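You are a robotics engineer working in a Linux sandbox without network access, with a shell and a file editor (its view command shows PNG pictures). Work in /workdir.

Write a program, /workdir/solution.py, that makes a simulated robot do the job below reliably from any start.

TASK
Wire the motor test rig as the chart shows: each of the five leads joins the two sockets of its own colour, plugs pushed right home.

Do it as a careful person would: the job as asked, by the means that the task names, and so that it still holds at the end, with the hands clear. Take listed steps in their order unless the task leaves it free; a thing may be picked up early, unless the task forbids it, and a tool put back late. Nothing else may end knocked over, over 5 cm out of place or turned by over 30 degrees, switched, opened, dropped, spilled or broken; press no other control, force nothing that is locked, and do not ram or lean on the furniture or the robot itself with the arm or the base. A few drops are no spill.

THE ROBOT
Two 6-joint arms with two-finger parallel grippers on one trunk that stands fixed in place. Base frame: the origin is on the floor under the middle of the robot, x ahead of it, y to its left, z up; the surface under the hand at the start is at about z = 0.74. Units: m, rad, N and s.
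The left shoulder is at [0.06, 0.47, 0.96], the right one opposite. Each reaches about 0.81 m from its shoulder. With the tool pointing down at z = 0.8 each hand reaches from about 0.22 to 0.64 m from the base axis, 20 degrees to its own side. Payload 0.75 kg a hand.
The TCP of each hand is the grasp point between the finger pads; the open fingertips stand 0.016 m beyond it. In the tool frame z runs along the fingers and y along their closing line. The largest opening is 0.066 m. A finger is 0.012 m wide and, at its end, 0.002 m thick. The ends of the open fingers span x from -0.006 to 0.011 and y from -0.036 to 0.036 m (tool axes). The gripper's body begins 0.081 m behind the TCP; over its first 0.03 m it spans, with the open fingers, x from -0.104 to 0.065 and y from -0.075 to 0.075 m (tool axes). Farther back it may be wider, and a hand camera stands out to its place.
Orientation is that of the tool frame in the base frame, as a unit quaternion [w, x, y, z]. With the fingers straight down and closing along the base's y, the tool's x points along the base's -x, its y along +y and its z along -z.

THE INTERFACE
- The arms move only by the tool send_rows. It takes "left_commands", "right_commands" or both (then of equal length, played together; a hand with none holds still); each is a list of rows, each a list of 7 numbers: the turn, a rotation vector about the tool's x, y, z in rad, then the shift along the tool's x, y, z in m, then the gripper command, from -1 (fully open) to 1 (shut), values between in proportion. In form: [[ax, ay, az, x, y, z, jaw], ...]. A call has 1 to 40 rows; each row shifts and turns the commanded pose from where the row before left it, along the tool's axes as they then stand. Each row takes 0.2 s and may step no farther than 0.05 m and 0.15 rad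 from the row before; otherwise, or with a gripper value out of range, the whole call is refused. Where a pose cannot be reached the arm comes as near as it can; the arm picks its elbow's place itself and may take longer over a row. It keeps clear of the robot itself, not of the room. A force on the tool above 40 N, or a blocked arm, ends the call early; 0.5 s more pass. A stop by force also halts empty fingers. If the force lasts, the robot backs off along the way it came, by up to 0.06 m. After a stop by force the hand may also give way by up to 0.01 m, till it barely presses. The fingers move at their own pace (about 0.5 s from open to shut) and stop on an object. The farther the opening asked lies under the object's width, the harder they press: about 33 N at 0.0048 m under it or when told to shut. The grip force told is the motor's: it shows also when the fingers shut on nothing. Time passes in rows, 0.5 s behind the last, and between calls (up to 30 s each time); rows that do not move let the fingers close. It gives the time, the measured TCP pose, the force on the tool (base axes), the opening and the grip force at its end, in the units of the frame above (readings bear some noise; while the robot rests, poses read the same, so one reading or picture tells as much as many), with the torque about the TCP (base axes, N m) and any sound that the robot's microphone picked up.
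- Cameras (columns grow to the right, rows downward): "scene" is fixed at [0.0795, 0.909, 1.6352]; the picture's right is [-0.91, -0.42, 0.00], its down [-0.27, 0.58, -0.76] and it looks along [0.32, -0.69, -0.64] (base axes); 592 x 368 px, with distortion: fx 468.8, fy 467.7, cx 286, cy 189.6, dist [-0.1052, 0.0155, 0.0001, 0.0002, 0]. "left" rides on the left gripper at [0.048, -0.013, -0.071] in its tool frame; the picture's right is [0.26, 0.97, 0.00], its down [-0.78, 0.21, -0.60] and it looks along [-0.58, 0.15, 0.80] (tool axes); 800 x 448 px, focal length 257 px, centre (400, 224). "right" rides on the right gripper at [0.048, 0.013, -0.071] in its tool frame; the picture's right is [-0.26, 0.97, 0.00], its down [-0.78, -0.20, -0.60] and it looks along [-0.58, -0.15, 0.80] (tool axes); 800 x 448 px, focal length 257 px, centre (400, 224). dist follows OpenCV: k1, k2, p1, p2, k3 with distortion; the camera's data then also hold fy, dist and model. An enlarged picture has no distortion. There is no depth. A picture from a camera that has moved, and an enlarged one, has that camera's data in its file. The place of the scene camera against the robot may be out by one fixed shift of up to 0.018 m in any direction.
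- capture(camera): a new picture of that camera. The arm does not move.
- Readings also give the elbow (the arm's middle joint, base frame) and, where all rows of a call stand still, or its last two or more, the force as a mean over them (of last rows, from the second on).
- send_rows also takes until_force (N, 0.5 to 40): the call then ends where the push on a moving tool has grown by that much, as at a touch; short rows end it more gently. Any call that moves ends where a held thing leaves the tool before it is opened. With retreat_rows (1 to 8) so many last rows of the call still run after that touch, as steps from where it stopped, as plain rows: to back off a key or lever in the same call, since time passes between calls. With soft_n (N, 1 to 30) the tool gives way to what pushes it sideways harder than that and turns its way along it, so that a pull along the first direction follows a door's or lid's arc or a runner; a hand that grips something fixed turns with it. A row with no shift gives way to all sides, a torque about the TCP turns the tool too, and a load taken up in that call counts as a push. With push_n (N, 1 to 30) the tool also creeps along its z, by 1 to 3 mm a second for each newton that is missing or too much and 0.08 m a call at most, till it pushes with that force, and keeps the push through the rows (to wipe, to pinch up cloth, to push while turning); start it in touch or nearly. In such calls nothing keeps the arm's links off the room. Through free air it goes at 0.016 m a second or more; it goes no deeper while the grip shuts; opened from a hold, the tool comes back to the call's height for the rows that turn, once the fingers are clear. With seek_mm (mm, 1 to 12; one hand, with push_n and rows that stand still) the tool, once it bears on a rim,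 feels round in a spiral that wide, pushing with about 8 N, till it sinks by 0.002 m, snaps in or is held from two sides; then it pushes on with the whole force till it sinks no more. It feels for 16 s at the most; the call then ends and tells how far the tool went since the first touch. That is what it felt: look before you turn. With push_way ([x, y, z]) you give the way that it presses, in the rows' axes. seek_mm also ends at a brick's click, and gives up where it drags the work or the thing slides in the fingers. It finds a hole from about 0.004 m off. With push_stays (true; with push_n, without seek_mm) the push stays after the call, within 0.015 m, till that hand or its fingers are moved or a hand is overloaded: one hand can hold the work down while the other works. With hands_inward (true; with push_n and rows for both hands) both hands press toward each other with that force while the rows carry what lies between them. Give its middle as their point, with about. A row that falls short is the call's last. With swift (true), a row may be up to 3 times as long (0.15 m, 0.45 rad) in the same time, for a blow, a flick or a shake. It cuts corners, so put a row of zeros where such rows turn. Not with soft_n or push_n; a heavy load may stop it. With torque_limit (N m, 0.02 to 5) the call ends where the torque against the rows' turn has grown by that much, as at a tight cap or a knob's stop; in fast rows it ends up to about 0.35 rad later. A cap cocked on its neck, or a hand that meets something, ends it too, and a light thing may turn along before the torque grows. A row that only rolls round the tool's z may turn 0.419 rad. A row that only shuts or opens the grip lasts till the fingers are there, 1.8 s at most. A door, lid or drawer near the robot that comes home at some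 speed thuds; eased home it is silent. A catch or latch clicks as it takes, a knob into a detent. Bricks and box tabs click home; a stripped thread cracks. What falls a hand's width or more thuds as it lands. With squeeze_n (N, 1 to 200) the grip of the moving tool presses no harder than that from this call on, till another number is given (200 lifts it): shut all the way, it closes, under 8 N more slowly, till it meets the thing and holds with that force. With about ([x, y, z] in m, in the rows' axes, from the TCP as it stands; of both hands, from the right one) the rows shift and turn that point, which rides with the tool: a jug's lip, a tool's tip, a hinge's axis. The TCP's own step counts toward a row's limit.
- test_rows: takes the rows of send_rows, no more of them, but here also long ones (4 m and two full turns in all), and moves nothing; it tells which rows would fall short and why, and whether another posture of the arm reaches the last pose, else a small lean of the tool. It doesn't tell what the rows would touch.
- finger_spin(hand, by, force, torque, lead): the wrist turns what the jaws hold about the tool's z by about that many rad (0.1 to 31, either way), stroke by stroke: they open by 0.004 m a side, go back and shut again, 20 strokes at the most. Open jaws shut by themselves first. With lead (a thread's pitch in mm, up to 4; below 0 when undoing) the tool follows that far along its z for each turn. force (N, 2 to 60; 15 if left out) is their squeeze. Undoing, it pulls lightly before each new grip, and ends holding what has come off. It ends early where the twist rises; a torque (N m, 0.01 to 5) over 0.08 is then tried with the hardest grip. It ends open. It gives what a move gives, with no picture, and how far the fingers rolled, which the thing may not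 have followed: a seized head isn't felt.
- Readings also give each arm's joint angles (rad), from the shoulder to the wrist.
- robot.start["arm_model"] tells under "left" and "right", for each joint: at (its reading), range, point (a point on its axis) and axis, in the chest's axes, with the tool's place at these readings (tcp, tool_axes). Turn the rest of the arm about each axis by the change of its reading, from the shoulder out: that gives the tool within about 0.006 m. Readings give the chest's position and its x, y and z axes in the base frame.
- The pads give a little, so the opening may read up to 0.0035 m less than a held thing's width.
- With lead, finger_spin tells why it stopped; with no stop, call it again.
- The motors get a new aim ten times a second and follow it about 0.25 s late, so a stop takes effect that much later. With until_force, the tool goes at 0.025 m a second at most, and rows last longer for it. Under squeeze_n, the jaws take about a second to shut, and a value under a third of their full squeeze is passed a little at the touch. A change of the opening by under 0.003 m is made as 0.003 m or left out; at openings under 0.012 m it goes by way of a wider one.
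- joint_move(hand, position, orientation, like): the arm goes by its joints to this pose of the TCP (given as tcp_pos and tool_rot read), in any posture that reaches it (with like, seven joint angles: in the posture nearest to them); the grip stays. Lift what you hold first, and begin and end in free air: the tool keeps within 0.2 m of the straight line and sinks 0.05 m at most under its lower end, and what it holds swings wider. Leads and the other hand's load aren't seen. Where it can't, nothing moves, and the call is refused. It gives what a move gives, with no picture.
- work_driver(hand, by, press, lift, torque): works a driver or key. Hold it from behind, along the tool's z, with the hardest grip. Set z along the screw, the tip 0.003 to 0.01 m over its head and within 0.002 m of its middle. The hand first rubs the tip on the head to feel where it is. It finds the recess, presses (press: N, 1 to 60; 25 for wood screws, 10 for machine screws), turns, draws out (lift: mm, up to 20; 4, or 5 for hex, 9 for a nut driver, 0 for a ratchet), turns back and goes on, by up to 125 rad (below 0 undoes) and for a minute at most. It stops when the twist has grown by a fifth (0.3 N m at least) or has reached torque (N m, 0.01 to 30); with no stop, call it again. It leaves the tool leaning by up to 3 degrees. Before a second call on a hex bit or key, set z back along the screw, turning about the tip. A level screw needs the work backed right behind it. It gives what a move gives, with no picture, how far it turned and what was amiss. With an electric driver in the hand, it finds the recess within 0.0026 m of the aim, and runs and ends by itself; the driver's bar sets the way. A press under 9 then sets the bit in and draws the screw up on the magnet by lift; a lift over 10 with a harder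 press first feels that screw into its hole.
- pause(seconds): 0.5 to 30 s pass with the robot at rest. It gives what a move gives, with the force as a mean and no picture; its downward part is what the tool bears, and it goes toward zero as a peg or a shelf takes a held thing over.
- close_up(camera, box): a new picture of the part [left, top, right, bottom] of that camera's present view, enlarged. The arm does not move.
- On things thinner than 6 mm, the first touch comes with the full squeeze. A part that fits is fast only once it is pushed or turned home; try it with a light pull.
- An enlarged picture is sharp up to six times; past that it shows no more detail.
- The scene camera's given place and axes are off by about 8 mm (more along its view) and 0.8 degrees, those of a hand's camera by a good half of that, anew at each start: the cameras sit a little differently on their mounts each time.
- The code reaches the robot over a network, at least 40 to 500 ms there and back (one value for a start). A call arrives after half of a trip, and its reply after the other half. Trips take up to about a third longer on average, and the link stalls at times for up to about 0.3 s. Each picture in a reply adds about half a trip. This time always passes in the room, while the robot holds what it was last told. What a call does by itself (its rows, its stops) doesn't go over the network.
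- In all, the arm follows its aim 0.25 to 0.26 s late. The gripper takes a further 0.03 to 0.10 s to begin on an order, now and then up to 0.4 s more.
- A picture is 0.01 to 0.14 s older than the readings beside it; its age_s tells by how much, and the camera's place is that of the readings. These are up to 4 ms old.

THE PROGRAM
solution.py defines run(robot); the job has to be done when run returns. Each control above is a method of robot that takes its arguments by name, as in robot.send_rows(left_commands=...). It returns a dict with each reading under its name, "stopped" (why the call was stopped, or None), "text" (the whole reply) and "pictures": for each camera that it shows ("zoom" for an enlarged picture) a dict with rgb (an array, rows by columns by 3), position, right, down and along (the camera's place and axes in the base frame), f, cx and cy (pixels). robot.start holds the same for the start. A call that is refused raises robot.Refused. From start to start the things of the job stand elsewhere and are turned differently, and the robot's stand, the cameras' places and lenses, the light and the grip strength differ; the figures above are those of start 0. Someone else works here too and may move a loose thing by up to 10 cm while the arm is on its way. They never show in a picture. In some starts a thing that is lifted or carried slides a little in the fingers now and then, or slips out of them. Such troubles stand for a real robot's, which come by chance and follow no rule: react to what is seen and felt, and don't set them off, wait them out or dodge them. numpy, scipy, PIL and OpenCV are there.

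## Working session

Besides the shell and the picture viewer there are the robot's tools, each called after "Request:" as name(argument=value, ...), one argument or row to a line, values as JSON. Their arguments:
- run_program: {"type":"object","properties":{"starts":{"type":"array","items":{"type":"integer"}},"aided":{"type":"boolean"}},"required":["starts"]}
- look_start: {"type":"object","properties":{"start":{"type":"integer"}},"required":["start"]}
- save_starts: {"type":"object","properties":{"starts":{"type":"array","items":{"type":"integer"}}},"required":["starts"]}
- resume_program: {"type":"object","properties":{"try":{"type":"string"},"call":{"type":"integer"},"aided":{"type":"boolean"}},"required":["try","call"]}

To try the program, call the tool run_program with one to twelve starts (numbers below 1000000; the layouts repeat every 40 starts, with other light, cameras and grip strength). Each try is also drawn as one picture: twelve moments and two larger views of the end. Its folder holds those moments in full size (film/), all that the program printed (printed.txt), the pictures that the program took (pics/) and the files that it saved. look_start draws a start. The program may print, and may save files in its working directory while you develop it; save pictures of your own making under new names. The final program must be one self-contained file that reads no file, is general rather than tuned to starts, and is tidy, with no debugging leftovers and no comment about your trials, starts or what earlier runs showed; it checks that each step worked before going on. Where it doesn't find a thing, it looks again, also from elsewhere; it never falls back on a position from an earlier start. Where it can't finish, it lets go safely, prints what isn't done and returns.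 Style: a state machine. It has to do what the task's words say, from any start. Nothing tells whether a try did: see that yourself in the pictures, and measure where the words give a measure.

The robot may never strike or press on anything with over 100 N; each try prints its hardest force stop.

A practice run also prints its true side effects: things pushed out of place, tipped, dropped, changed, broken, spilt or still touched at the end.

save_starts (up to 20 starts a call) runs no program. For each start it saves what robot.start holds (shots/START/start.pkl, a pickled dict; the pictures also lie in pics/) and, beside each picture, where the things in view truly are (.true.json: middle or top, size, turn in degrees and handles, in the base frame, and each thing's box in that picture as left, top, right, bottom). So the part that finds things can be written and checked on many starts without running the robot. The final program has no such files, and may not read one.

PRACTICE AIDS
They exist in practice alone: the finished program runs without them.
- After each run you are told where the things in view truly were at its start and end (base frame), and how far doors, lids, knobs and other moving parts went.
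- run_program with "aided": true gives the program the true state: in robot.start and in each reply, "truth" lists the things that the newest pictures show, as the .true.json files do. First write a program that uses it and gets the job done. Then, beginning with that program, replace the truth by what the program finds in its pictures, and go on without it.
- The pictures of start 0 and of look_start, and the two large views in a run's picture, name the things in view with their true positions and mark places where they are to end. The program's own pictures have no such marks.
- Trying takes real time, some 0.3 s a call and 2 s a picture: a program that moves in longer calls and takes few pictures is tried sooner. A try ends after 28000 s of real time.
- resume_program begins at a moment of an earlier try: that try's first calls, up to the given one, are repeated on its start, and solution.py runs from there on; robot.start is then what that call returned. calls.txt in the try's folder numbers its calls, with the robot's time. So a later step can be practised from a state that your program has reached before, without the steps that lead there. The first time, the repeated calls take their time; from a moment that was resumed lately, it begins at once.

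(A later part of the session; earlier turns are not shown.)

View /workdir/tmp/o.png

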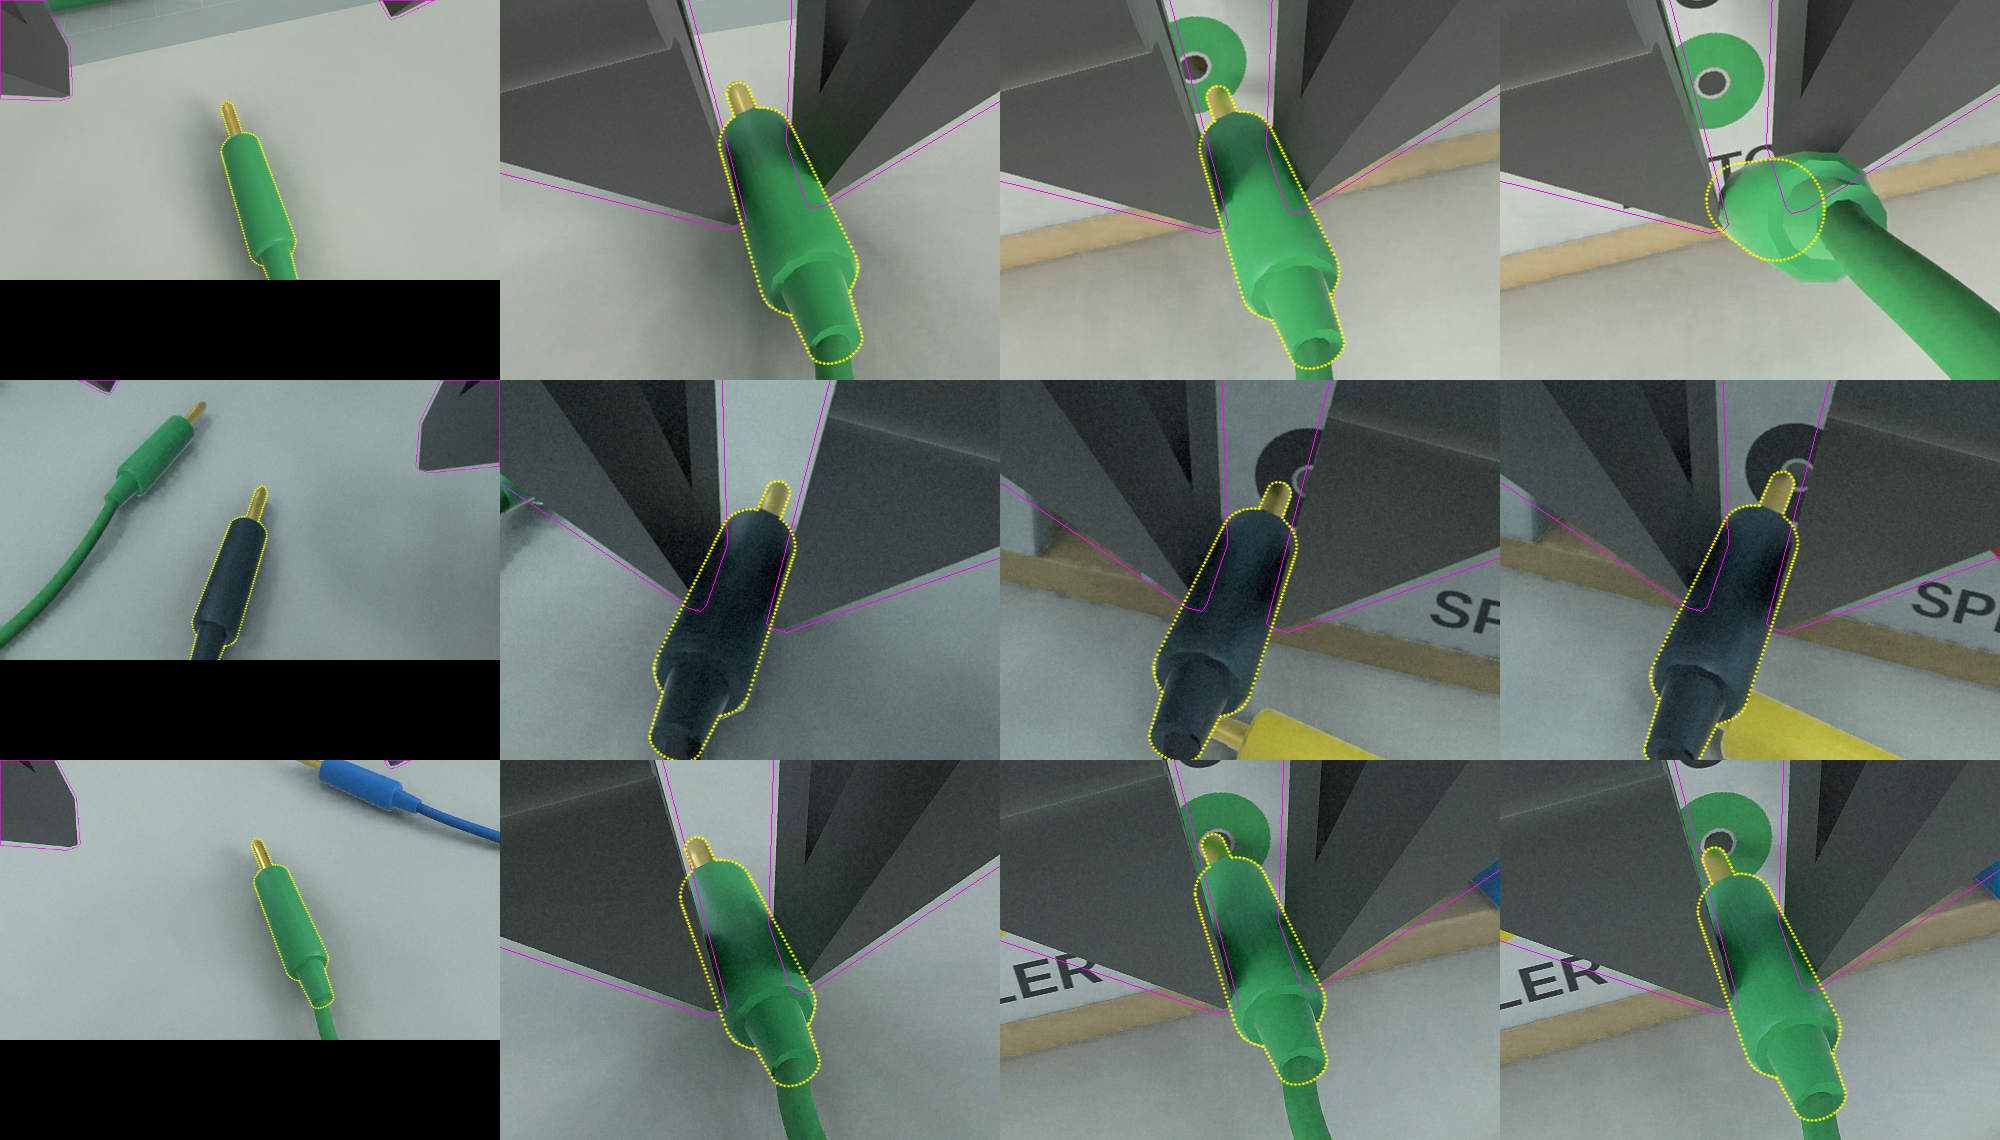

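```bash
cd /workdir && ls src tmp runs && cat tmp/build.sh && cat src/00_head.py src/10_view.py src/15_fingers.py
```

```text
runs:
002_start1
004_start0
005_start0
006_start1
006_start4
006_start7
007_start0
007_start4
008_start0
008_start4
008_start7
009_start0
009_start7

src:
00_head.py
10_view.py
15_fingers.py
20_rig.py
30_plug.py
40_arm.py
50_station.py

tmp:
a.png
a1.py
a2.py
a3.py
a4.py
arm.pkl
b.png
build.sh
c1.py
c10.py
c2.py
c3.py
c4.py
c5.py
c6.py
c7.py
c8.py
c9.py
e1.py
e2.py
e3.py
e4.py
e5.py
explib.py
g1.py
g2.py
g3.py
g4.py
g5.py
g6.py
g7.py
g8.py
g9.py
k0.py
lib.py
mont.py
o.png
poses.pkl
poses2.pkl
pv.py
st.py
t1.py
v1.py
#!/bin/bash
# usage: build.sh [experiment.py]
cd /workdir
if [ -n "$1" ]; then cat $(ls src/[0-8]*.py) tmp/explib.py $1 > solution.py; else cat src/*.py > solution.py; fi
python3 -c "import ast;ast.parse(open('/workdir/solution.py').read())" && wc -l solution.py
"""Wire the motor test rig: put both plugs of each lead into the sockets of its colour."""
import itertools

import cv2
import numpy as np
from scipy import ndimage
from scipy.optimize import least_squares
from scipy.spatial.transform import Rotation

HANDS = ("left", "right")
OTHER = {"left": "right", "right": "left"}
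X, Y, Z = np.eye(3)
DEG = np.pi / 180
TABLE = 0.74


# ---------------------------------------------------------------- geometry

def unit(v):
    v = np.asarray(v, float)
    return v / np.linalg.norm(v, axis=-1, keepdims=True)


def rot(vector):
    return cv2.Rodrigues(np.asarray(vector, float))[0]


def turn_of(R):
    return Rotation.from_matrix(R).as_rotvec()


def frame(R=np.eye(3), p=(0, 0, 0)):
    T = np.eye(4)
    T[:3, :3], T[:3, 3] = R, p
    return T


def inverse(T):
    return frame(T[:3, :3].T, -T[:3, :3].T @ T[:3, 3])


def apply(T, points):
    return np.asarray(points, float) @ T[:3, :3].T + T[:3, 3]


def nudge(x):
    """The frame with rotation vector x[:3] and shift x[3:6]."""
    return frame(rot(x[:3]), x[3:6])


def shifted(T, shift):
    return frame(T[:3, :3], T[:3, 3] + shift)


def gap(A, B):
    """Distance and angle between two frames."""
    return np.linalg.norm(A[:3, 3] - B[:3, 3]), np.linalg.norm(turn_of(A[:3, :3].T @ B[:3, :3]))


def difference(A, B):
    """The turn and the shift from one frame to another, in the first one's axes."""
    D = inverse(A) @ B
    return np.r_[turn_of(D[:3, :3]), D[:3, 3]]


def blend(A, B, s):
    R = A[:3, :3] @ rot(s * turn_of(A[:3, :3].T @ B[:3, :3]))
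    return frame(R, (1 - s) * A[:3, 3] + s * B[:3, 3])


def tool_axes(heading, tilt, roll=0.0):
    """Tool axes for a level plug that points along `heading`: the fingers lean forward
    by `tilt` and the hand is rolled about the plug by `roll`."""
    return rot(Z * heading) @ rot(X * roll) @ rot(-Y * tilt) @ np.diag([-1.0, 1.0, -1.0])


class Kinematics:
    """Six joints with a spherical wrist, taken from the robot's own arm model."""

    def __init__(self, model, chest):
        real = [0, 1, 3, 4, 5, 6]
        points = np.array(model["point"])[real]
        axes = np.array(model["axis"])[real]
        tcp = np.array(model["tcp"])
        for j, angle in enumerate(np.array(model["at"])[real]):
            R = rot(-angle * unit(axes[j]))
            points[j + 1:] = (points[j + 1:] - points[j]) @ R.T + points[j]
            axes[j + 1:] = axes[j + 1:] @ R.T
            tcp = R @ (tcp - points[j]) + points[j]
        self.limits = np.array(model["range"])[real]
        self.signs = np.sign(axes.sum(axis=1))
        self.shoulder = points[1] + chest
        self.upper = (points[2] - points[1]) * [1, 0, 1]
        self.fore = points[4, 2] - points[2, 2]
        self.hand = tcp[2] - points[4, 2]

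    def chain(self, q):
        """The frames after each joint, and the tool's."""
        a = np.asarray(q) * self.signs
        links = [(self.shoulder, Z), (0 * Z, Y), (self.upper, Y), (0 * Z, Z), (self.fore * Z, Y), (0 * Z, Z)]
        T, frames = np.eye(4), []
        for (shift, axis), angle in zip(links, a):
            T = T @ frame(rot(axis * angle), shift)
            frames.append(T)
        return frames + [T @ frame(p=self.hand * Z)]

    def forward(self, q):
        return self.chain(q)[-1]

    def solve(self, T, nearest=False):
        """Joint angles with the elbow up and the wrist bent downward; out of reach None, or the nearest."""
        w = T[:3, 3] - self.hand * T[:3, 2] - self.shoulder
        upper, reach = np.linalg.norm(self.upper), np.linalg.norm(w)
        bend = (reach ** 2 - upper ** 2 - self.fore ** 2) / (2 * upper * self.fore)
        if abs(bend) >= 1 and not nearest:
            return None
        bend, offset = np.arccos(np.clip(bend, -1, 1)), np.arctan2(self.upper[0], self.upper[2])
        waist = np.arctan2(w[1], w[0])
        lift = (np.arctan2(np.hypot(w[0], w[1]), w[2]) - offset
                - np.arctan2(self.fore * np.sin(bend), upper + self.fore * np.cos(bend)))
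        M = (rot(Z * waist) @ rot(Y * (lift + bend + offset))).T @ T[:3, :3]
        wrist = [np.arctan2(M[1, 2], M[0, 2]), np.arccos(np.clip(M[2, 2], -1, 1)), np.arctan2(M[2, 1], -M[2, 0])]
        return np.array([waist, lift, bend + offset] + wrist) * self.signs

    def axes(self, frames):
        return np.array([F[:3, k] * sign for F, k, sign in zip(frames, (2, 1, 1, 2, 1, 2), self.signs)])

    def way(self, start, end, step):
        """Poses from one to another, without the first: the TCP goes straight while the wrist turns evenly."""
        a, b = self.solve(start, True), self.solve(end, True)
        n = int(np.ceil(max(gap(start, end)[0] / step, np.linalg.norm(b - a) / 0.14, 1)))
        poses = []
        for s in np.arange(1, n) / n:
            q, point = a + s * (b - a), start[:3, 3] + s * (end[:3, 3] - start[:3, 3])
            for _ in range(4):
                frames = self.chain(q)
                J = np.cross(self.axes(frames)[:3], [frames[-1][:3, 3] - F[:3, 3] for F in frames[:3]])
                q[:3] += np.linalg.solve(J @ J.T + 4e-4 * np.eye(3), J @ (point - frames[-1][:3, 3]))
            poses.append(self.forward(q))
        return poses + [end]


# ---------------------------------------------------------------- pictures

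class View:
    """One picture and its camera. `T` is the camera's frame (right, down, along)."""

    def __init__(self, picture):
        self.rgb = np.asarray(picture["rgb"], np.float32) / 255
        self.height, self.width = self.rgb.shape[:2]
        axes = np.array([picture["right"], picture["down"], picture["along"]], float).T
        self.read = frame(Rotation.from_matrix(axes).as_matrix(), picture["position"])
        self.T = self.read
        self.f = np.array([picture["f"], picture.get("fy", picture["f"])], float)
        self.centre = np.array([picture["cx"], picture["cy"]], float) - 0.5
        self.dist = picture.get("dist")
        self.free = np.ones((self.height, self.width), np.float32)
        self.channels, self.likenesses = {}, {}

    def pixels(self, local):
        """Pixels of points given in the camera's frame."""
        xy = local[..., :2] / np.maximum(local[..., 2:], 1e-3)
        if self.dist is not None:
            r2 = np.minimum((xy ** 2).sum(-1, keepdims=True), 2.0)
            xy = xy * (1 + self.dist[0] * r2 + self.dist[1] * r2 ** 2)
        return xy * self.f + self.centre

    def project(self, points, T=None):
        return self.pixels(apply(inverse(self.T if T is None else T), points))

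    def rays(self, uv):
        seen = (np.asarray(uv, float) - self.centre) / self.f
        xy = seen
        for _ in range(8 if self.dist is not None else 0):
            r2 = (xy ** 2).sum(-1, keepdims=True)
            xy = seen / (1 + self.dist[0] * r2 + self.dist[1] * r2 ** 2)
        return np.concatenate([xy, np.ones_like(xy[..., :1])], -1) @ self.T[:3, :3].T

    def cast(self, uv, height):
        d = self.rays(uv)
        return self.T[:3, 3] + d * (height - self.T[2, 3]) / d[..., 2:]

    def scale(self, point):
        """Pixels per metre at a point."""
        return self.f[0] / max(apply(inverse(self.T), point)[2], 1e-3)

    def hide(self, solids, margin):
        """Mark what lies behind these convex solids, widened by `margin` metres, as not seen."""
        for solid in solids:
            local = apply(inverse(self.T), solid)
            ahead, behind = local[local[:, 2] > 0.004], local[local[:, 2] <= 0.004]
            if not len(ahead):
                continue
            cuts = [a + (b - a) * (a[2] - 0.004) / (a[2] - b[2]) for a in ahead for b in behind]
            wide = (np.vstack([ahead] + cuts)[:, None] + margin * np.array([X, -X, Y, -Y])).reshape(-1, 3)
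            hull = cv2.convexHull(np.clip(self.pixels(wide), -2e4, 2e4).round().astype(np.int32))
            cv2.fillConvexPoly(self.free, hull, 0.0)

    def channel(self, name):
        if name not in self.channels:
            self.channels[name] = cv2.GaussianBlur(colour_channel(self.rgb, name), (0, 0), 0.7)
        return self.channels[name]

    def likeness(self, colour):
        """1 where the picture has a lead's colour, -1 where it hasn't, 0 where it is hidden."""
        if not self.likenesses:
            seen = self.rgb[::4, ::4][self.free[::4, ::4] > 0] if self.free[::4, ::4].any() else self.rgb[0]
            white = np.median(seen[seen.min(1) >= np.percentile(seen.min(1), 70)], axis=0)
            r, g, b = cv2.split(cv2.GaussianBlur(self.rgb, (0, 0), 0.6) / np.maximum(white, 0.05))
            top = np.maximum(np.maximum(r, g), b) + 0.1
            levels = {"red": (r - np.maximum(g, b)) / top / 0.24, "green": (g - np.maximum(r, b)) / top / 0.15,
                      "blue": (b - np.maximum(r, g)) / top / 0.2, "yellow": (np.minimum(r, g) - b) / top / 0.28}
            levels["black"] = np.minimum((1 - top) / 0.45, 2.2 - np.max(list(levels.values()), axis=0))
            levels["gold"] = levels["yellow"] * 2.5
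            self.likenesses = {name: np.clip(2.5 * (level - 1), -1, 1) for name, level in levels.items()}
        return self.likenesses[colour] * self.free


def colour_channel(rgb, name):
    """A picture that is bright where the named colour is."""
    r, g, b = np.moveaxis(rgb, -1, 0)
    return np.ascontiguousarray({
        "white": lambda: np.minimum(np.minimum(r, g), b),
        "black": lambda: -np.maximum(np.maximum(r, g), b),
        "red": lambda: r - np.maximum(g, b),
        "green": lambda: g - (r + b) / 2,
        "blue": lambda: b - (r + g) / 2,
        "yellow": lambda: (r + g) / 2 - b,
    }[name]())


def sample(image, uv, outside=0.0):
    uv = np.asarray(uv, np.float32)
    flat = uv.reshape(-1, uv.shape[-2], 2) if uv.ndim > 2 else uv[None]
    out = cv2.remap(image, np.ascontiguousarray(flat), None, cv2.INTER_LINEAR,
                    borderMode=cv2.BORDER_CONSTANT, borderValue=[outside] * 4)
    return out.reshape(uv.shape[:-1] + image.shape[2:])


def find_edges(image, free, uv, normals, reach, least):
    """Look along each normal for the place where the picture falls most steeply.
    Gives the offsets, which of them were found, and which could be looked for at all."""
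    reach = int(np.ceil(max(reach, 2)))
    steps = np.arange(-reach - 2, reach + 3, dtype=np.float32)
    path = uv[:, None] + normals[:, None] * steps[None, :, None]
    profile, usable = sample(image, path), sample(free, path) > 0.99
    fall = (profile[:, :-2] - profile[:, 2:]) * (usable[:, :-2] & usable[:, 2:])
    peak = (fall[:, 1:-1] >= fall[:, :-2]) & (fall[:, 1:-1] > fall[:, 2:]) & usable[:, :-4] & usable[:, 4:]
    nearness = np.exp(-0.7 * (steps[2:-2] / reach) ** 2)
    merit = fall[:, 1:-1] * peak * nearness
    k, n = merit.argmax(1) + 1, np.arange(len(uv))
    a, b, c = fall[n, k - 1], fall[n, k], fall[n, k + 1]
    offsets = steps[k + 1] + np.clip(0.5 * (a - c) / np.minimum(a - 2 * b + c, -1e-6), -0.5, 0.5)
    visible = usable[:, reach:reach + 5].all(1)
    return offsets, visible & (merit.max(1) > 0) & (b > least), visible


def refine(residuals, x, spread, prior=None, rounds=4):
    """Robust Gauss-Newton. `residuals` are in units of their noise; the parameters are
    held to `prior` within `spread`. Gives the parameters and their covariance."""
    x, spread = np.array(x, float), np.asarray(spread, float)
    prior = np.zeros_like(x) if prior is None else prior
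    for _ in range(rounds):
        r = residuals(x)
        J = np.stack([(residuals(x + 1e-5 * e) - r) / 1e-5 for e in np.eye(len(x))], 1)
        w = 1 / (1 + (r / 2) ** 2)
        H = J.T @ (J * w[:, None]) + np.diag(spread ** -2.0)
        x = x - np.linalg.solve(H, J.T @ (w * r) + (x - prior) / spread ** 2)
    return x, np.linalg.inv(H)


def normals_of(uv, ahead):
    """Unit normals to the left of the way from `uv` to `ahead`."""
    d = ahead - uv
    return np.stack([d[:, 1], -d[:, 0]], 1) / np.maximum(np.linalg.norm(d, axis=1, keepdims=True), 1e-9)


# ---------------------------------------------------------------- the hand

# The finger on the tool's +y side, from its inner face, as two convex solids.
FINGER = [np.array([[0.009, 0, 0.015], [-0.001, 0, 0.015], [0.009, 0.002, 0.015], [-0.001, 0.002, 0.015],
                    [0.022, 0.027, -0.045], [0.022, 0.0075, -0.045],
                    [-0.029, 0.0076, -0.066], [-0.029, 0.027, -0.066]]),
          np.array([[x, y, z] for y in (0.0078, 0.027) for x, z in
                    ((0.022, -0.043), (0.029, -0.049), (0.031, -0.056), (0.022, -0.072), (-0.02, -0.072))])]
FINGER_EDGES = [((0.0148, 0.0135, -0.0128), (0.0092, 0.0023, 0.0142)),
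                ((0.0083, -0.0002, 0.0147), (0.0001, -0.0002, 0.0147)),
                ((-0.001, -0.0001, 0.0138), (-0.0147, 0.0036, -0.0252))]
PAD = np.array([0.004, 0.0, 0.015])
WIDEST = 0.066


def box(x, y, z):
    return np.array(list(itertools.product(x, y, z)), float)


PALM = [box((-0.045, 0.065), (-0.075, 0.075), (-0.081, -0.135)), box((-0.104, -0.04), (-0.025, 0.025), (-0.081, -0.15)),
        box((0.035, 0.068), (-0.028, 0.028), (-0.06, -0.09)), box((-0.04, 0.04), (-0.04, 0.04), (-0.135, -0.24))]


def finger_solids(width):
    return [(solid + Y * width / 2) * [1, side, 1] for solid in FINGER for side in (1, -1)]


def find_mount(view, mount, width):
    """Where the camera really sits on the hand, from the outline of the open fingers.
    Gives the camera's frame in the tool's, and the share of the outline that was found."""
    t = np.linspace(0, 1, 20)[:, None]
    points = np.vstack([np.add(a, np.subtract(b, a) * t) for a, b in FINGER_EDGES]) + Y * width / 2
    ways = np.repeat([1e-3 * np.subtract(b, a) for a, b in FINGER_EDGES], len(t), axis=0)
    mirror = np.array([1, -1, 1])
    points, ways = np.vstack([points, points * mirror]), np.vstack([ways, -ways * mirror])

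    def outline(T):
        uv = view.project(points, T)
        return uv, -normals_of(uv, view.project(points + ways, T))

    light = cv2.GaussianBlur(np.minimum(view.rgb.max(2), 0.5), (0, 0), 1.5)
    shifts = box(*[np.arange(-0.015, 0.0151, 0.001)] * 3)
    uv, normal = view.pixels(apply(inverse(mount), points[None, ::2] - shifts[:, None])), outline(mount)[1][::2]
    contrast = sample(light, uv + 3 * normal, 0.2) - sample(light, uv - 3 * normal, 0.2)
    x = np.r_[0, 0, 0, shifts[np.sqrt(np.clip(contrast, 0, 1)).mean(1).argmax()]]
    for reach in (5, 3, 2):
        uv, normal = outline(nudge(x) @ mount)
        offsets, found, _ = find_edges(view.channel("black"), view.free, uv, normal, reach, 0.04)
        target = uv + normal * offsets[:, None]
        x, _ = refine(lambda x: ((view.project(points, nudge(x) @ mount) - target) * normal).sum(1)[found] * 6 / reach,
                      x, [0.005] * 3 + [0.02] * 3)
    return nudge(x) @ mount, np.mean(found & (abs(offsets) < 0.7))
```

```bash
cd /workdir && cat src/20_rig.py src/30_plug.py
```

```text
# ---------------------------------------------------------------- the rig

# The rig's frame has its origin in the middle socket, x into the panels, y to the left and z up.
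SOCKETS = [("red", "+", 0.205), ("black", "-", 0.164), ("black", "-", 0.082), ("red", "+", 0.041),
           ("blue", "A", 0.0), ("yellow", "B", -0.041), ("green", "C", -0.082),
           ("yellow", "B", -0.169), ("green", "C", -0.210), ("blue", "A", -0.251)]
COLOURS = ("black", "red", "yellow", "green", "blue")
SOCKET_POINTS = np.array([[0, y, 0] for _, _, y in SOCKETS])
SOCKET_PITCH = 0.041
SOCKET_RADIUS = 0.0096
SOCKET_HEIGHT = 0.036
PANELS = [(0.1331, 0.2355), (-0.1114, 0.1114), (-0.2812, -0.1382)]
PANEL_TOP, PANEL_FOOT = 0.0283, -0.0275
RIG_SOLIDS = [box((-0.003, 0.10), (-0.305, 0.26), (-0.036, -0.027)), box((0, 0.095), (-0.283, 0.237), (-0.03, 0.03)),
              box((0.02, 0.075), (-0.06, 0.06), (0.03, 0.05)), box((0.02, 0.075), (-0.255, -0.175), (0.03, 0.07))]
# Outlines of the labels over the sockets, as (y, z) in mm.
LABELS = {
    "-": [(4.0, 23.7), (4.0, 20.5), (-3.4, 20.5), (-3.4, 23.7)],
    "+": [(1.2, 23.8), (1.2, 20.5), (4.4, 20.5), (4.4, 18.7), (1.2, 18.7), (1.2, 15.5), (-0.7, 15.5), (-0.7, 18.7),
          (-3.9, 18.7), (-3.9, 20.5), (-0.7, 20.5), (-0.7, 23.8)],
    "A": [(1.5, 23.6), (4.7, 14.5), (3.0, 14.5), (2.2, 16.8), (-1.4, 16.8), (-2.2, 14.5), (-4.0, 14.5), (-0.7, 23.6)],
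    "B": [(4.1, 23.6), (4.1, 14.4), (-1.2, 14.4), (-3.1, 15.2), (-4.0, 16.9), (-3.4, 18.6), (-2.2, 19.3),
          (-3.4, 20.8), (-3.2, 22.5), (-1.0, 23.6)],
    "C": [(1.3, 23.8), (3.4, 22.6), (4.5, 20.1), (4.3, 17.0), (2.6, 14.9), (0.2, 14.2), (-2.4, 14.8), (-4.0, 16.8),
          (-2.6, 17.4), (-1.2, 15.9), (1.3, 16.0), (2.6, 17.7), (2.6, 20.4), (1.2, 22.3), (-1.1, 22.3), (-2.6, 21.0),
          (-3.9, 21.4), (-3.0, 23.0), (-1.3, 23.7)],
}


def rig_edges():
    """Points on the printed edges and the borders of the panels, with normals from white to dark."""
    points, normals = [], []

    def line(a, b, step):
        a, b = np.r_[0, a], np.r_[0, b]
        n = max(1, round(np.linalg.norm(b - a) / step))
        points.extend(a + (b - a) * (k + 0.5) / n for k in range(n))
        normals.extend([np.cross(unit(b - a), X)] * n)

    for _, label, y in SOCKETS:
        for a in np.linspace(0, 2 * np.pi, 32, endpoint=False):
            outward = np.array([0, np.cos(a), np.sin(a)])
            points.append(Y * y + SOCKET_RADIUS * outward)
            normals.append(-outward)
        corners = np.array(LABELS[label]) / 1000 + (y, 0)
        for a, b in zip(corners, np.roll(corners, -1, axis=0)):
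            line(a, b, 0.002)
    for right, left in PANELS:
        corners = np.array([(right, PANEL_FOOT), (left, PANEL_FOOT), (left, PANEL_TOP), (right, PANEL_TOP)])
        for a, b in zip(corners, np.roll(corners, -1, axis=0)):
            line(a, b, 0.004)
    return np.array(points), np.array(normals)


RIG_POINTS, RIG_NORMALS = rig_edges()


def rig_outline(view, rig, T=None):
    uv = view.project(apply(rig, RIG_POINTS), T)
    normal = normals_of(uv, view.project(apply(rig, RIG_POINTS + 1e-4 * np.cross(X, RIG_NORMALS)), T))
    outward = view.project(apply(rig, RIG_POINTS + 1e-4 * RIG_NORMALS), T) - uv
    return uv, normal * np.sign((normal * outward).sum(1))[:, None]


def socket_spots(view):
    """Small round spots of the leads' colours: (colour, pixel)."""
    hue, saturation, value = cv2.split(cv2.cvtColor(cv2.GaussianBlur(view.rgb, (0, 0), 0.8), cv2.COLOR_RGB2HSV))
    spots = []
    for colour, middle, span in (("red", 0, 25), ("yellow", 55, 20), ("green", 135, 35), ("blue", 220, 25)):
        mask = (abs((hue - middle + 180) % 360 - 180) < span) & (saturation > 0.38) & (value > 0.15) & (view.free > 0)
        for contour in cv2.findContours(mask.astype(np.uint8), cv2.RETR_EXTERNAL, cv2.CHAIN_APPROX_NONE)[0]:
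            if 10 <= len(contour) <= 250:
                middle_px, (short, long), _ = cv2.fitEllipse(contour)
                if short > 0.3 * long and abs(cv2.contourArea(contour) / (np.pi * short * long / 4) - 1) < 0.15:
                    spots.append((colour, middle_px))
    return spots


def search_rig(view, height):
    """Find the row of sockets anywhere in a picture. Gives the rig's frame and the camera's, or None."""
    spots = socket_spots(view)
    if len(spots) < 5:
        return None
    pixels = np.array([uv for _, uv in spots])
    places = view.cast(pixels, height)
    alike = np.array([[colour == socket[0] for colour, _ in spots] for socket in SOCKETS])
    best = (4.5, None)

    def frames(x):
        return frame(rot(Z * x[8]), [x[6], x[7], height]), view.T @ nudge(x)

    def sockets(x):
        rig, T = frames(x)
        return view.project(apply(rig, SOCKET_POINTS), T)

    for (a, i), (b, j) in itertools.combinations(zip(*np.nonzero(alike)), 2):
        apart = (places[i] - places[j]) / max(SOCKET_POINTS[a, 1] - SOCKET_POINTS[b, 1], 1e-6)
        if not 2 <= b - a <= 5 or abs(apart[1] - 1) > 0.25 or abs(apart[0]) > 0.35:
            continue
        prior = np.r_[np.zeros(6), (places[i] - SOCKET_POINTS[a])[:2], 0]
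        x, these, those = prior, [a, b], [i, j]
        for tolerance in (0.35, 0.2, 0.08):
            x, _ = refine(lambda x: (sockets(x)[these] - pixels[those]).ravel() / (6 * tolerance), x,
                          [0.05] * 3 + [0.008] * 3 + [0.2, 0.2, 0.03], prior, rounds=3)
            uv = sockets(x)
            pitch = np.linalg.norm(np.gradient(uv, SOCKET_POINTS[:, 1], axis=0), axis=1) * SOCKET_PITCH
            miss = np.where(alike, np.linalg.norm(uv[:, None] - pixels, axis=2) / pitch[:, None], 9)
            these = np.nonzero(miss.min(1) < tolerance)[0]
            those = miss.argmin(1)[these]
            if len(these) < 3:
                break
        merit = len(these) - np.linalg.norm(x[:3]) * 5
        if len(these) >= 5 and merit > best[0]:
            best = (merit, frames(x))
    return best[1]


def slide_to_rig(view, rig, reach):
    """Turn the camera so that the rig's outline lies best on the picture, within `reach` metres."""
    white = view.channel("white")
    uv, _ = rig_outline(view, rig)
    seen = sample(view.free, uv) > 0.5
    if seen.sum() < 40:
        return
    middle = apply(rig, RIG_POINTS[seen].mean(0))
    scale = view.scale(middle)
    step = max(1.0, 0.0008 * scale)
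    light = cv2.GaussianBlur(cv2.dilate(white, np.ones((2 * int(0.012 * scale) + 1,) * 2)), (0, 0), 0.004 * scale)
    image = cv2.GaussianBlur(white / (light + 0.05), (0, 0), step)
    span = np.arange(-np.ceil(reach * scale / step), np.ceil(reach * scale / step) + 1) * step
    shifts = np.stack(np.meshgrid(span, span), -1).reshape(-1, 1, 2)
    axis, best = unit(middle - view.T[:3, 3]), (-1, None)
    for roll in np.arange(-round(reach / 0.008), round(reach / 0.008) + 1) * 1.5 * DEG:
        T = frame(rot(axis * roll) @ view.T[:3, :3], view.T[:3, 3])
        uv, normal = (a[seen][::2] for a in rig_outline(view, rig, T))
        fall = sample(image, shifts + uv - 1.5 * step * normal, np.nan) - sample(image, shifts + uv + 1.5 * step * normal, np.nan)
        merit = np.nan_to_num(np.clip(fall, -0.3, 0.3)).mean(1)
        if merit.max() > best[0]:
            best = (merit.max(), T, shifts[merit.argmax(), 0])
    _, view.T, shift = best
    pixel = view.project(middle)
    turn = np.cross(unit(view.rays(pixel + shift)), unit(view.rays(pixel)))
    view.T = frame(rot(turn) @ view.T[:3, :3], view.T[:3, 3])


def fit_rig(view, rig, reach=0.008, spread=(0.03, 0.006)):
    """Correct a picture's camera by the rig in it. Gives the covariance of the camera's frame,
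    or None, with the camera left as it was, where the rig isn't seen well."""
    guess, world = view.T, apply(rig, RIG_POINTS)
    if apply(inverse(rig), guess[:3, 3])[0] > -0.02:
        return None
    if reach:
        slide_to_rig(view, rig, reach)
    start = inverse(guess) @ view.T
    x = np.r_[turn_of(start[:3, :3]), start[:3, 3]]
    depth = apply(inverse(guess), world)[:, 2]
    for near in (0.003, 0.002, 0.0012, 0.0007, 0.0005):
        uv, normal = rig_outline(view, rig)
        seen = (sample(view.free, uv) > 0.5) & (depth > 0.02)
        if seen.sum() < 40:
            break
        pixels = max(2.0, near * view.f[0] / np.median(depth[seen]))
        offsets, found, visible = find_edges(view.channel("white"), view.free, uv, normal, pixels, 0.035)
        found &= seen
        target, noise = (uv + normal * offsets[:, None])[found], max(0.4, pixels / 5)
        if found.sum() < 30:
            break
        x, covariance = refine(
            lambda x: ((view.project(world[found], guess @ nudge(x)) - target) * normal[found]).sum(1) / noise,
            x, np.repeat(spread, 3), rounds=3)
        view.T = guess @ nudge(x)
    else:
        good = (found & (abs(offsets) < 0.35 * pixels)).sum()
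        view.rig_share = good / max((visible & seen).sum(), 1)
        if good >= 60 and view.rig_share > 0.45:
            return 4 * covariance
    view.T = guess
    return None


# ---------------------------------------------------------------- plugs

# A plug's frame has its origin on the shoulder and x along the pin. Profiles are (x, radius).
BODY = [(-0.030, 0.0047), (-0.029, 0.0055), (-0.001, 0.0055), (0.0, 0.0047)]
TAIL = [(-0.038, 0.0027), (-0.030, 0.0036)]
PIN = [(0.0, 0.0019), (0.014, 0.0019), (0.016, 0.0008)]
PIN_LENGTH = 0.016
PLUG_RADIUS = 0.0055


def lathe(profile):
    a = np.linspace(0, 2 * np.pi, 48, endpoint=False)
    return np.array([[x, r * np.cos(t), r * np.sin(t)] for x, r in profile for t in a])


PARTS = [lathe(BODY), lathe(TAIL), lathe(PIN)]


def plug_frame(shoulder, heading, pitch=0.0):
    return frame(rot(Z * heading) @ rot(-Y * pitch), shoulder)


def heading_of(T):
    return np.arctan2(T[1, 0], T[0, 0])


def plug_hulls(view, plug):
    """For each part of a plug, its outline in the picture and the model points on it."""
    hulls = []
    for points in PARTS:
        uv = view.project(apply(plug, points)).astype(np.float32)
        k = cv2.convexHull(uv, returnPoints=False, clockwise=False)[:, 0]
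        hulls.append((uv[k], points[k]))
    return hulls


def plug_outline(view, plug, spacing):
    """Points round a plug's outline: in its frame, in the picture, their normals, and their part."""
    hulls, found = plug_hulls(view, plug), []
    for part, (uv, points) in enumerate(hulls):
        uv, points = np.vstack([uv, uv[:1]]), np.vstack([points, points[:1]])
        along = np.r_[0, np.cumsum(np.linalg.norm(np.diff(uv, axis=0), axis=1))]
        s = np.arange(0, along[-1], max(spacing, along[-1] / 150))
        k = np.clip(np.searchsorted(along, s, "right") - 1, 0, len(uv) - 2)
        model = np.stack([np.interp(s, along, c) for c in points.T], 1)
        pixel, normal = view.project(apply(plug, model)), normals_of(uv[k], uv[k + 1])
        keep = np.ones(len(s), bool)
        for other, (hull, _) in enumerate(hulls):
            if other != part:
                keep &= [cv2.pointPolygonTest(hull, tuple(p), False) < 0 for p in pixel + 2 * normal]
        found.append((model[keep], pixel[keep], normal[keep], np.full(keep.sum(), part)))
    return [np.concatenate(column) for column in zip(*found)]


def fit_plug(view, colour, guess, spread, reaches):
    """Lay a plug's outline on the edges of a picture. `spread` tells how far it may turn and shift
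    from the guess. Gives its frame and the share of the visible outline that was found."""
    x, scale = np.zeros(6), view.scale(guess[:3, 3])
    for reach in reaches:
        pixels = max(2.0, reach * scale)
        model, uv, normal, part = plug_outline(view, guess @ nudge(x), max(1.5, 0.001 * scale))
        edges = np.array([find_edges(view.channel(colour), view.free, uv, normal, pixels, 0.04),
                          find_edges(view.channel("yellow"), view.free, uv, normal, pixels, 0.025)])
        offsets, found, visible = np.where(part < 2, *edges)
        found, target = found > 0, uv + normal * offsets[:, None]
        if found.sum() < 12:
            return guess, 0.0
        x, _ = refine(lambda x: ((view.project(apply(guess @ nudge(x), model)) - target) * normal).sum(1)[found]
                      / (0.4 * pixels), x, spread, rounds=3)
    return guess @ nudge(x), (found & (abs(offsets) < 0.6 * pixels)).sum() / max(visible.sum(), 12)


def stencil(*patches):
    """Points beside a plug's axis, as rows of (along, across, weight)."""
    return np.array([(x / 1000, y / 1000, weight / len(xs) / len(ys))
                     for xs, ys, weight in patches for x in xs for y in ys])


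COLOUR_STENCIL = stencil((range(-28, 0, 4), (-3.5, 0, 3.5), 0.36), ((-33, -36, -40, -44), (0,), 0.08),
                         (range(-28, 0, 4), (-8.5, 8.5), -0.22), ((-38, -42), (-5.5, 5.5), -0.06),
                         ((8, 12), (-4.5, 4.5), -0.08), ((22, 26), (0,), -0.04))
GOLD_STENCIL = stencil(((8, 10, 12, 14), (0,), 0.1), ((10, 14), (-4.5, 4.5), -0.06))


def plug_merits(view, colour, shoulders, axes):
    """How much the picture looks like a plug at each of these places; 1 at best."""
    across = unit(np.cross(axes, shoulders - view.T[:3, 3]))
    merits = 0
    for name, (x, y, weight) in ((colour, COLOUR_STENCIL.T), ("gold", GOLD_STENCIL.T)):
        points = shoulders[:, None] + x[:, None] * axes[:, None] + y[:, None] * across[:, None]
        merits = merits + sample(view.likeness(name), view.project(points)) @ weight
    return merits


def bench_map(view, colour, height, xs, ys):
    """A colour's likeness on a level plane, with rows along `xs` and columns along `ys`."""
    points = np.stack(np.broadcast_arrays(xs[:, None], ys, height), -1)
    local = apply(inverse(view.T), points)
    return sample(view.likeness(colour), view.pixels(local)) * (local[..., 2] > 0.02)


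def lying_plugs(view, colour, height, area):
    """The plugs of a colour that lie on the bench within an area (x0, x1, y0, y1), as (frame, merit)."""
    xs, ys = np.arange(area[0], area[1], 0.0015), np.arange(area[2], area[3], 0.0015)
    flat = bench_map(view, colour, height, xs, ys)
    core, around = cv2.GaussianBlur(flat, (0, 0), 2.0), cv2.GaussianBlur(flat, (0, 0), 7.0)
    stout = np.where(core > 0.35, core - around, 0)
    peaks = np.argwhere((stout > 0.55) & (stout == ndimage.maximum_filter(stout, 11)))
    heading, along, across = (grid.ravel() for grid in np.meshgrid(
        np.arange(0, 360, 10) * DEG, np.arange(0.003, 0.028, 0.003), (-0.0015, 0, 0.0015)))
    axes = np.stack([np.cos(heading), np.sin(heading), 0 * heading], 1)
    found = []
    for i, j in sorted(peaks, key=lambda peak: -stout[tuple(peak)])[:12]:
        shoulders = [xs[i], ys[j], height] + along[:, None] * axes + across[:, None] * np.cross(Z, axes)
        merits = plug_merits(view, colour, shoulders, axes)
        k = merits.argmax()
        if merits[k] > 0.5:
            plug, share = fit_plug(view, colour, plug_frame(shoulders[k], heading[k]),
                                   [1e-3, 0.02, 0.15, 0.004, 0.004, 0.0005], (0.003, 0.0015, 0.001))
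            found.append((plug, (plug_merits(view, colour, plug[None, :3, 3], plug[None, :3, 0])[0] + share) / 2))
    return distinct(found)


def middle_of(plug):
    return apply(plug, [-0.015, 0, 0])


def distinct(found):
    """Keep the best of the findings (frame, merit) that lie at one place."""
    kept = []
    for plug, merit in sorted(found, key=lambda finding: -finding[1]):
        if all(np.linalg.norm(middle_of(plug) - middle_of(other)) > 0.014 for other, _ in kept):
            kept.append((plug, merit))
    return kept


def held_plug(view, colour, tool, guess):
    """Where a plug sits between the fingers: its frame in the tool's, and how well it fits."""
    pitch, along, up = (grid.ravel() for grid in np.meshgrid(
        np.arange(-60, 61, 4) * DEG, np.arange(-0.015, 0.0151, 0.001), np.arange(-0.003, 0.0031, 0.003)))
    grip = apply(inverse(guess), PAD)[0]
    axes = np.stack([np.cos(pitch), 0 * pitch, np.sin(pitch)], 1)
    shoulders = grip * X + up[:, None] * Z + (along - grip)[:, None] * axes
    start = tool @ guess
    merits = plug_merits(view, colour, apply(start, shoulders), axes @ start[:3, :3].T)
    k = (merits - 0.1 * abs(pitch) - 4 * abs(along) - 15 * abs(up)).argmax()
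    plug, share = fit_plug(view, colour, start @ plug_frame(shoulders[k], 0, pitch[k]),
                           [1e-3, 0.1, 0.02, 0.004, 0.0007, 0.002], (0.003, 0.0015, 0.0008, 0.0005))
    return inverse(tool) @ plug, share, merits[k]
```

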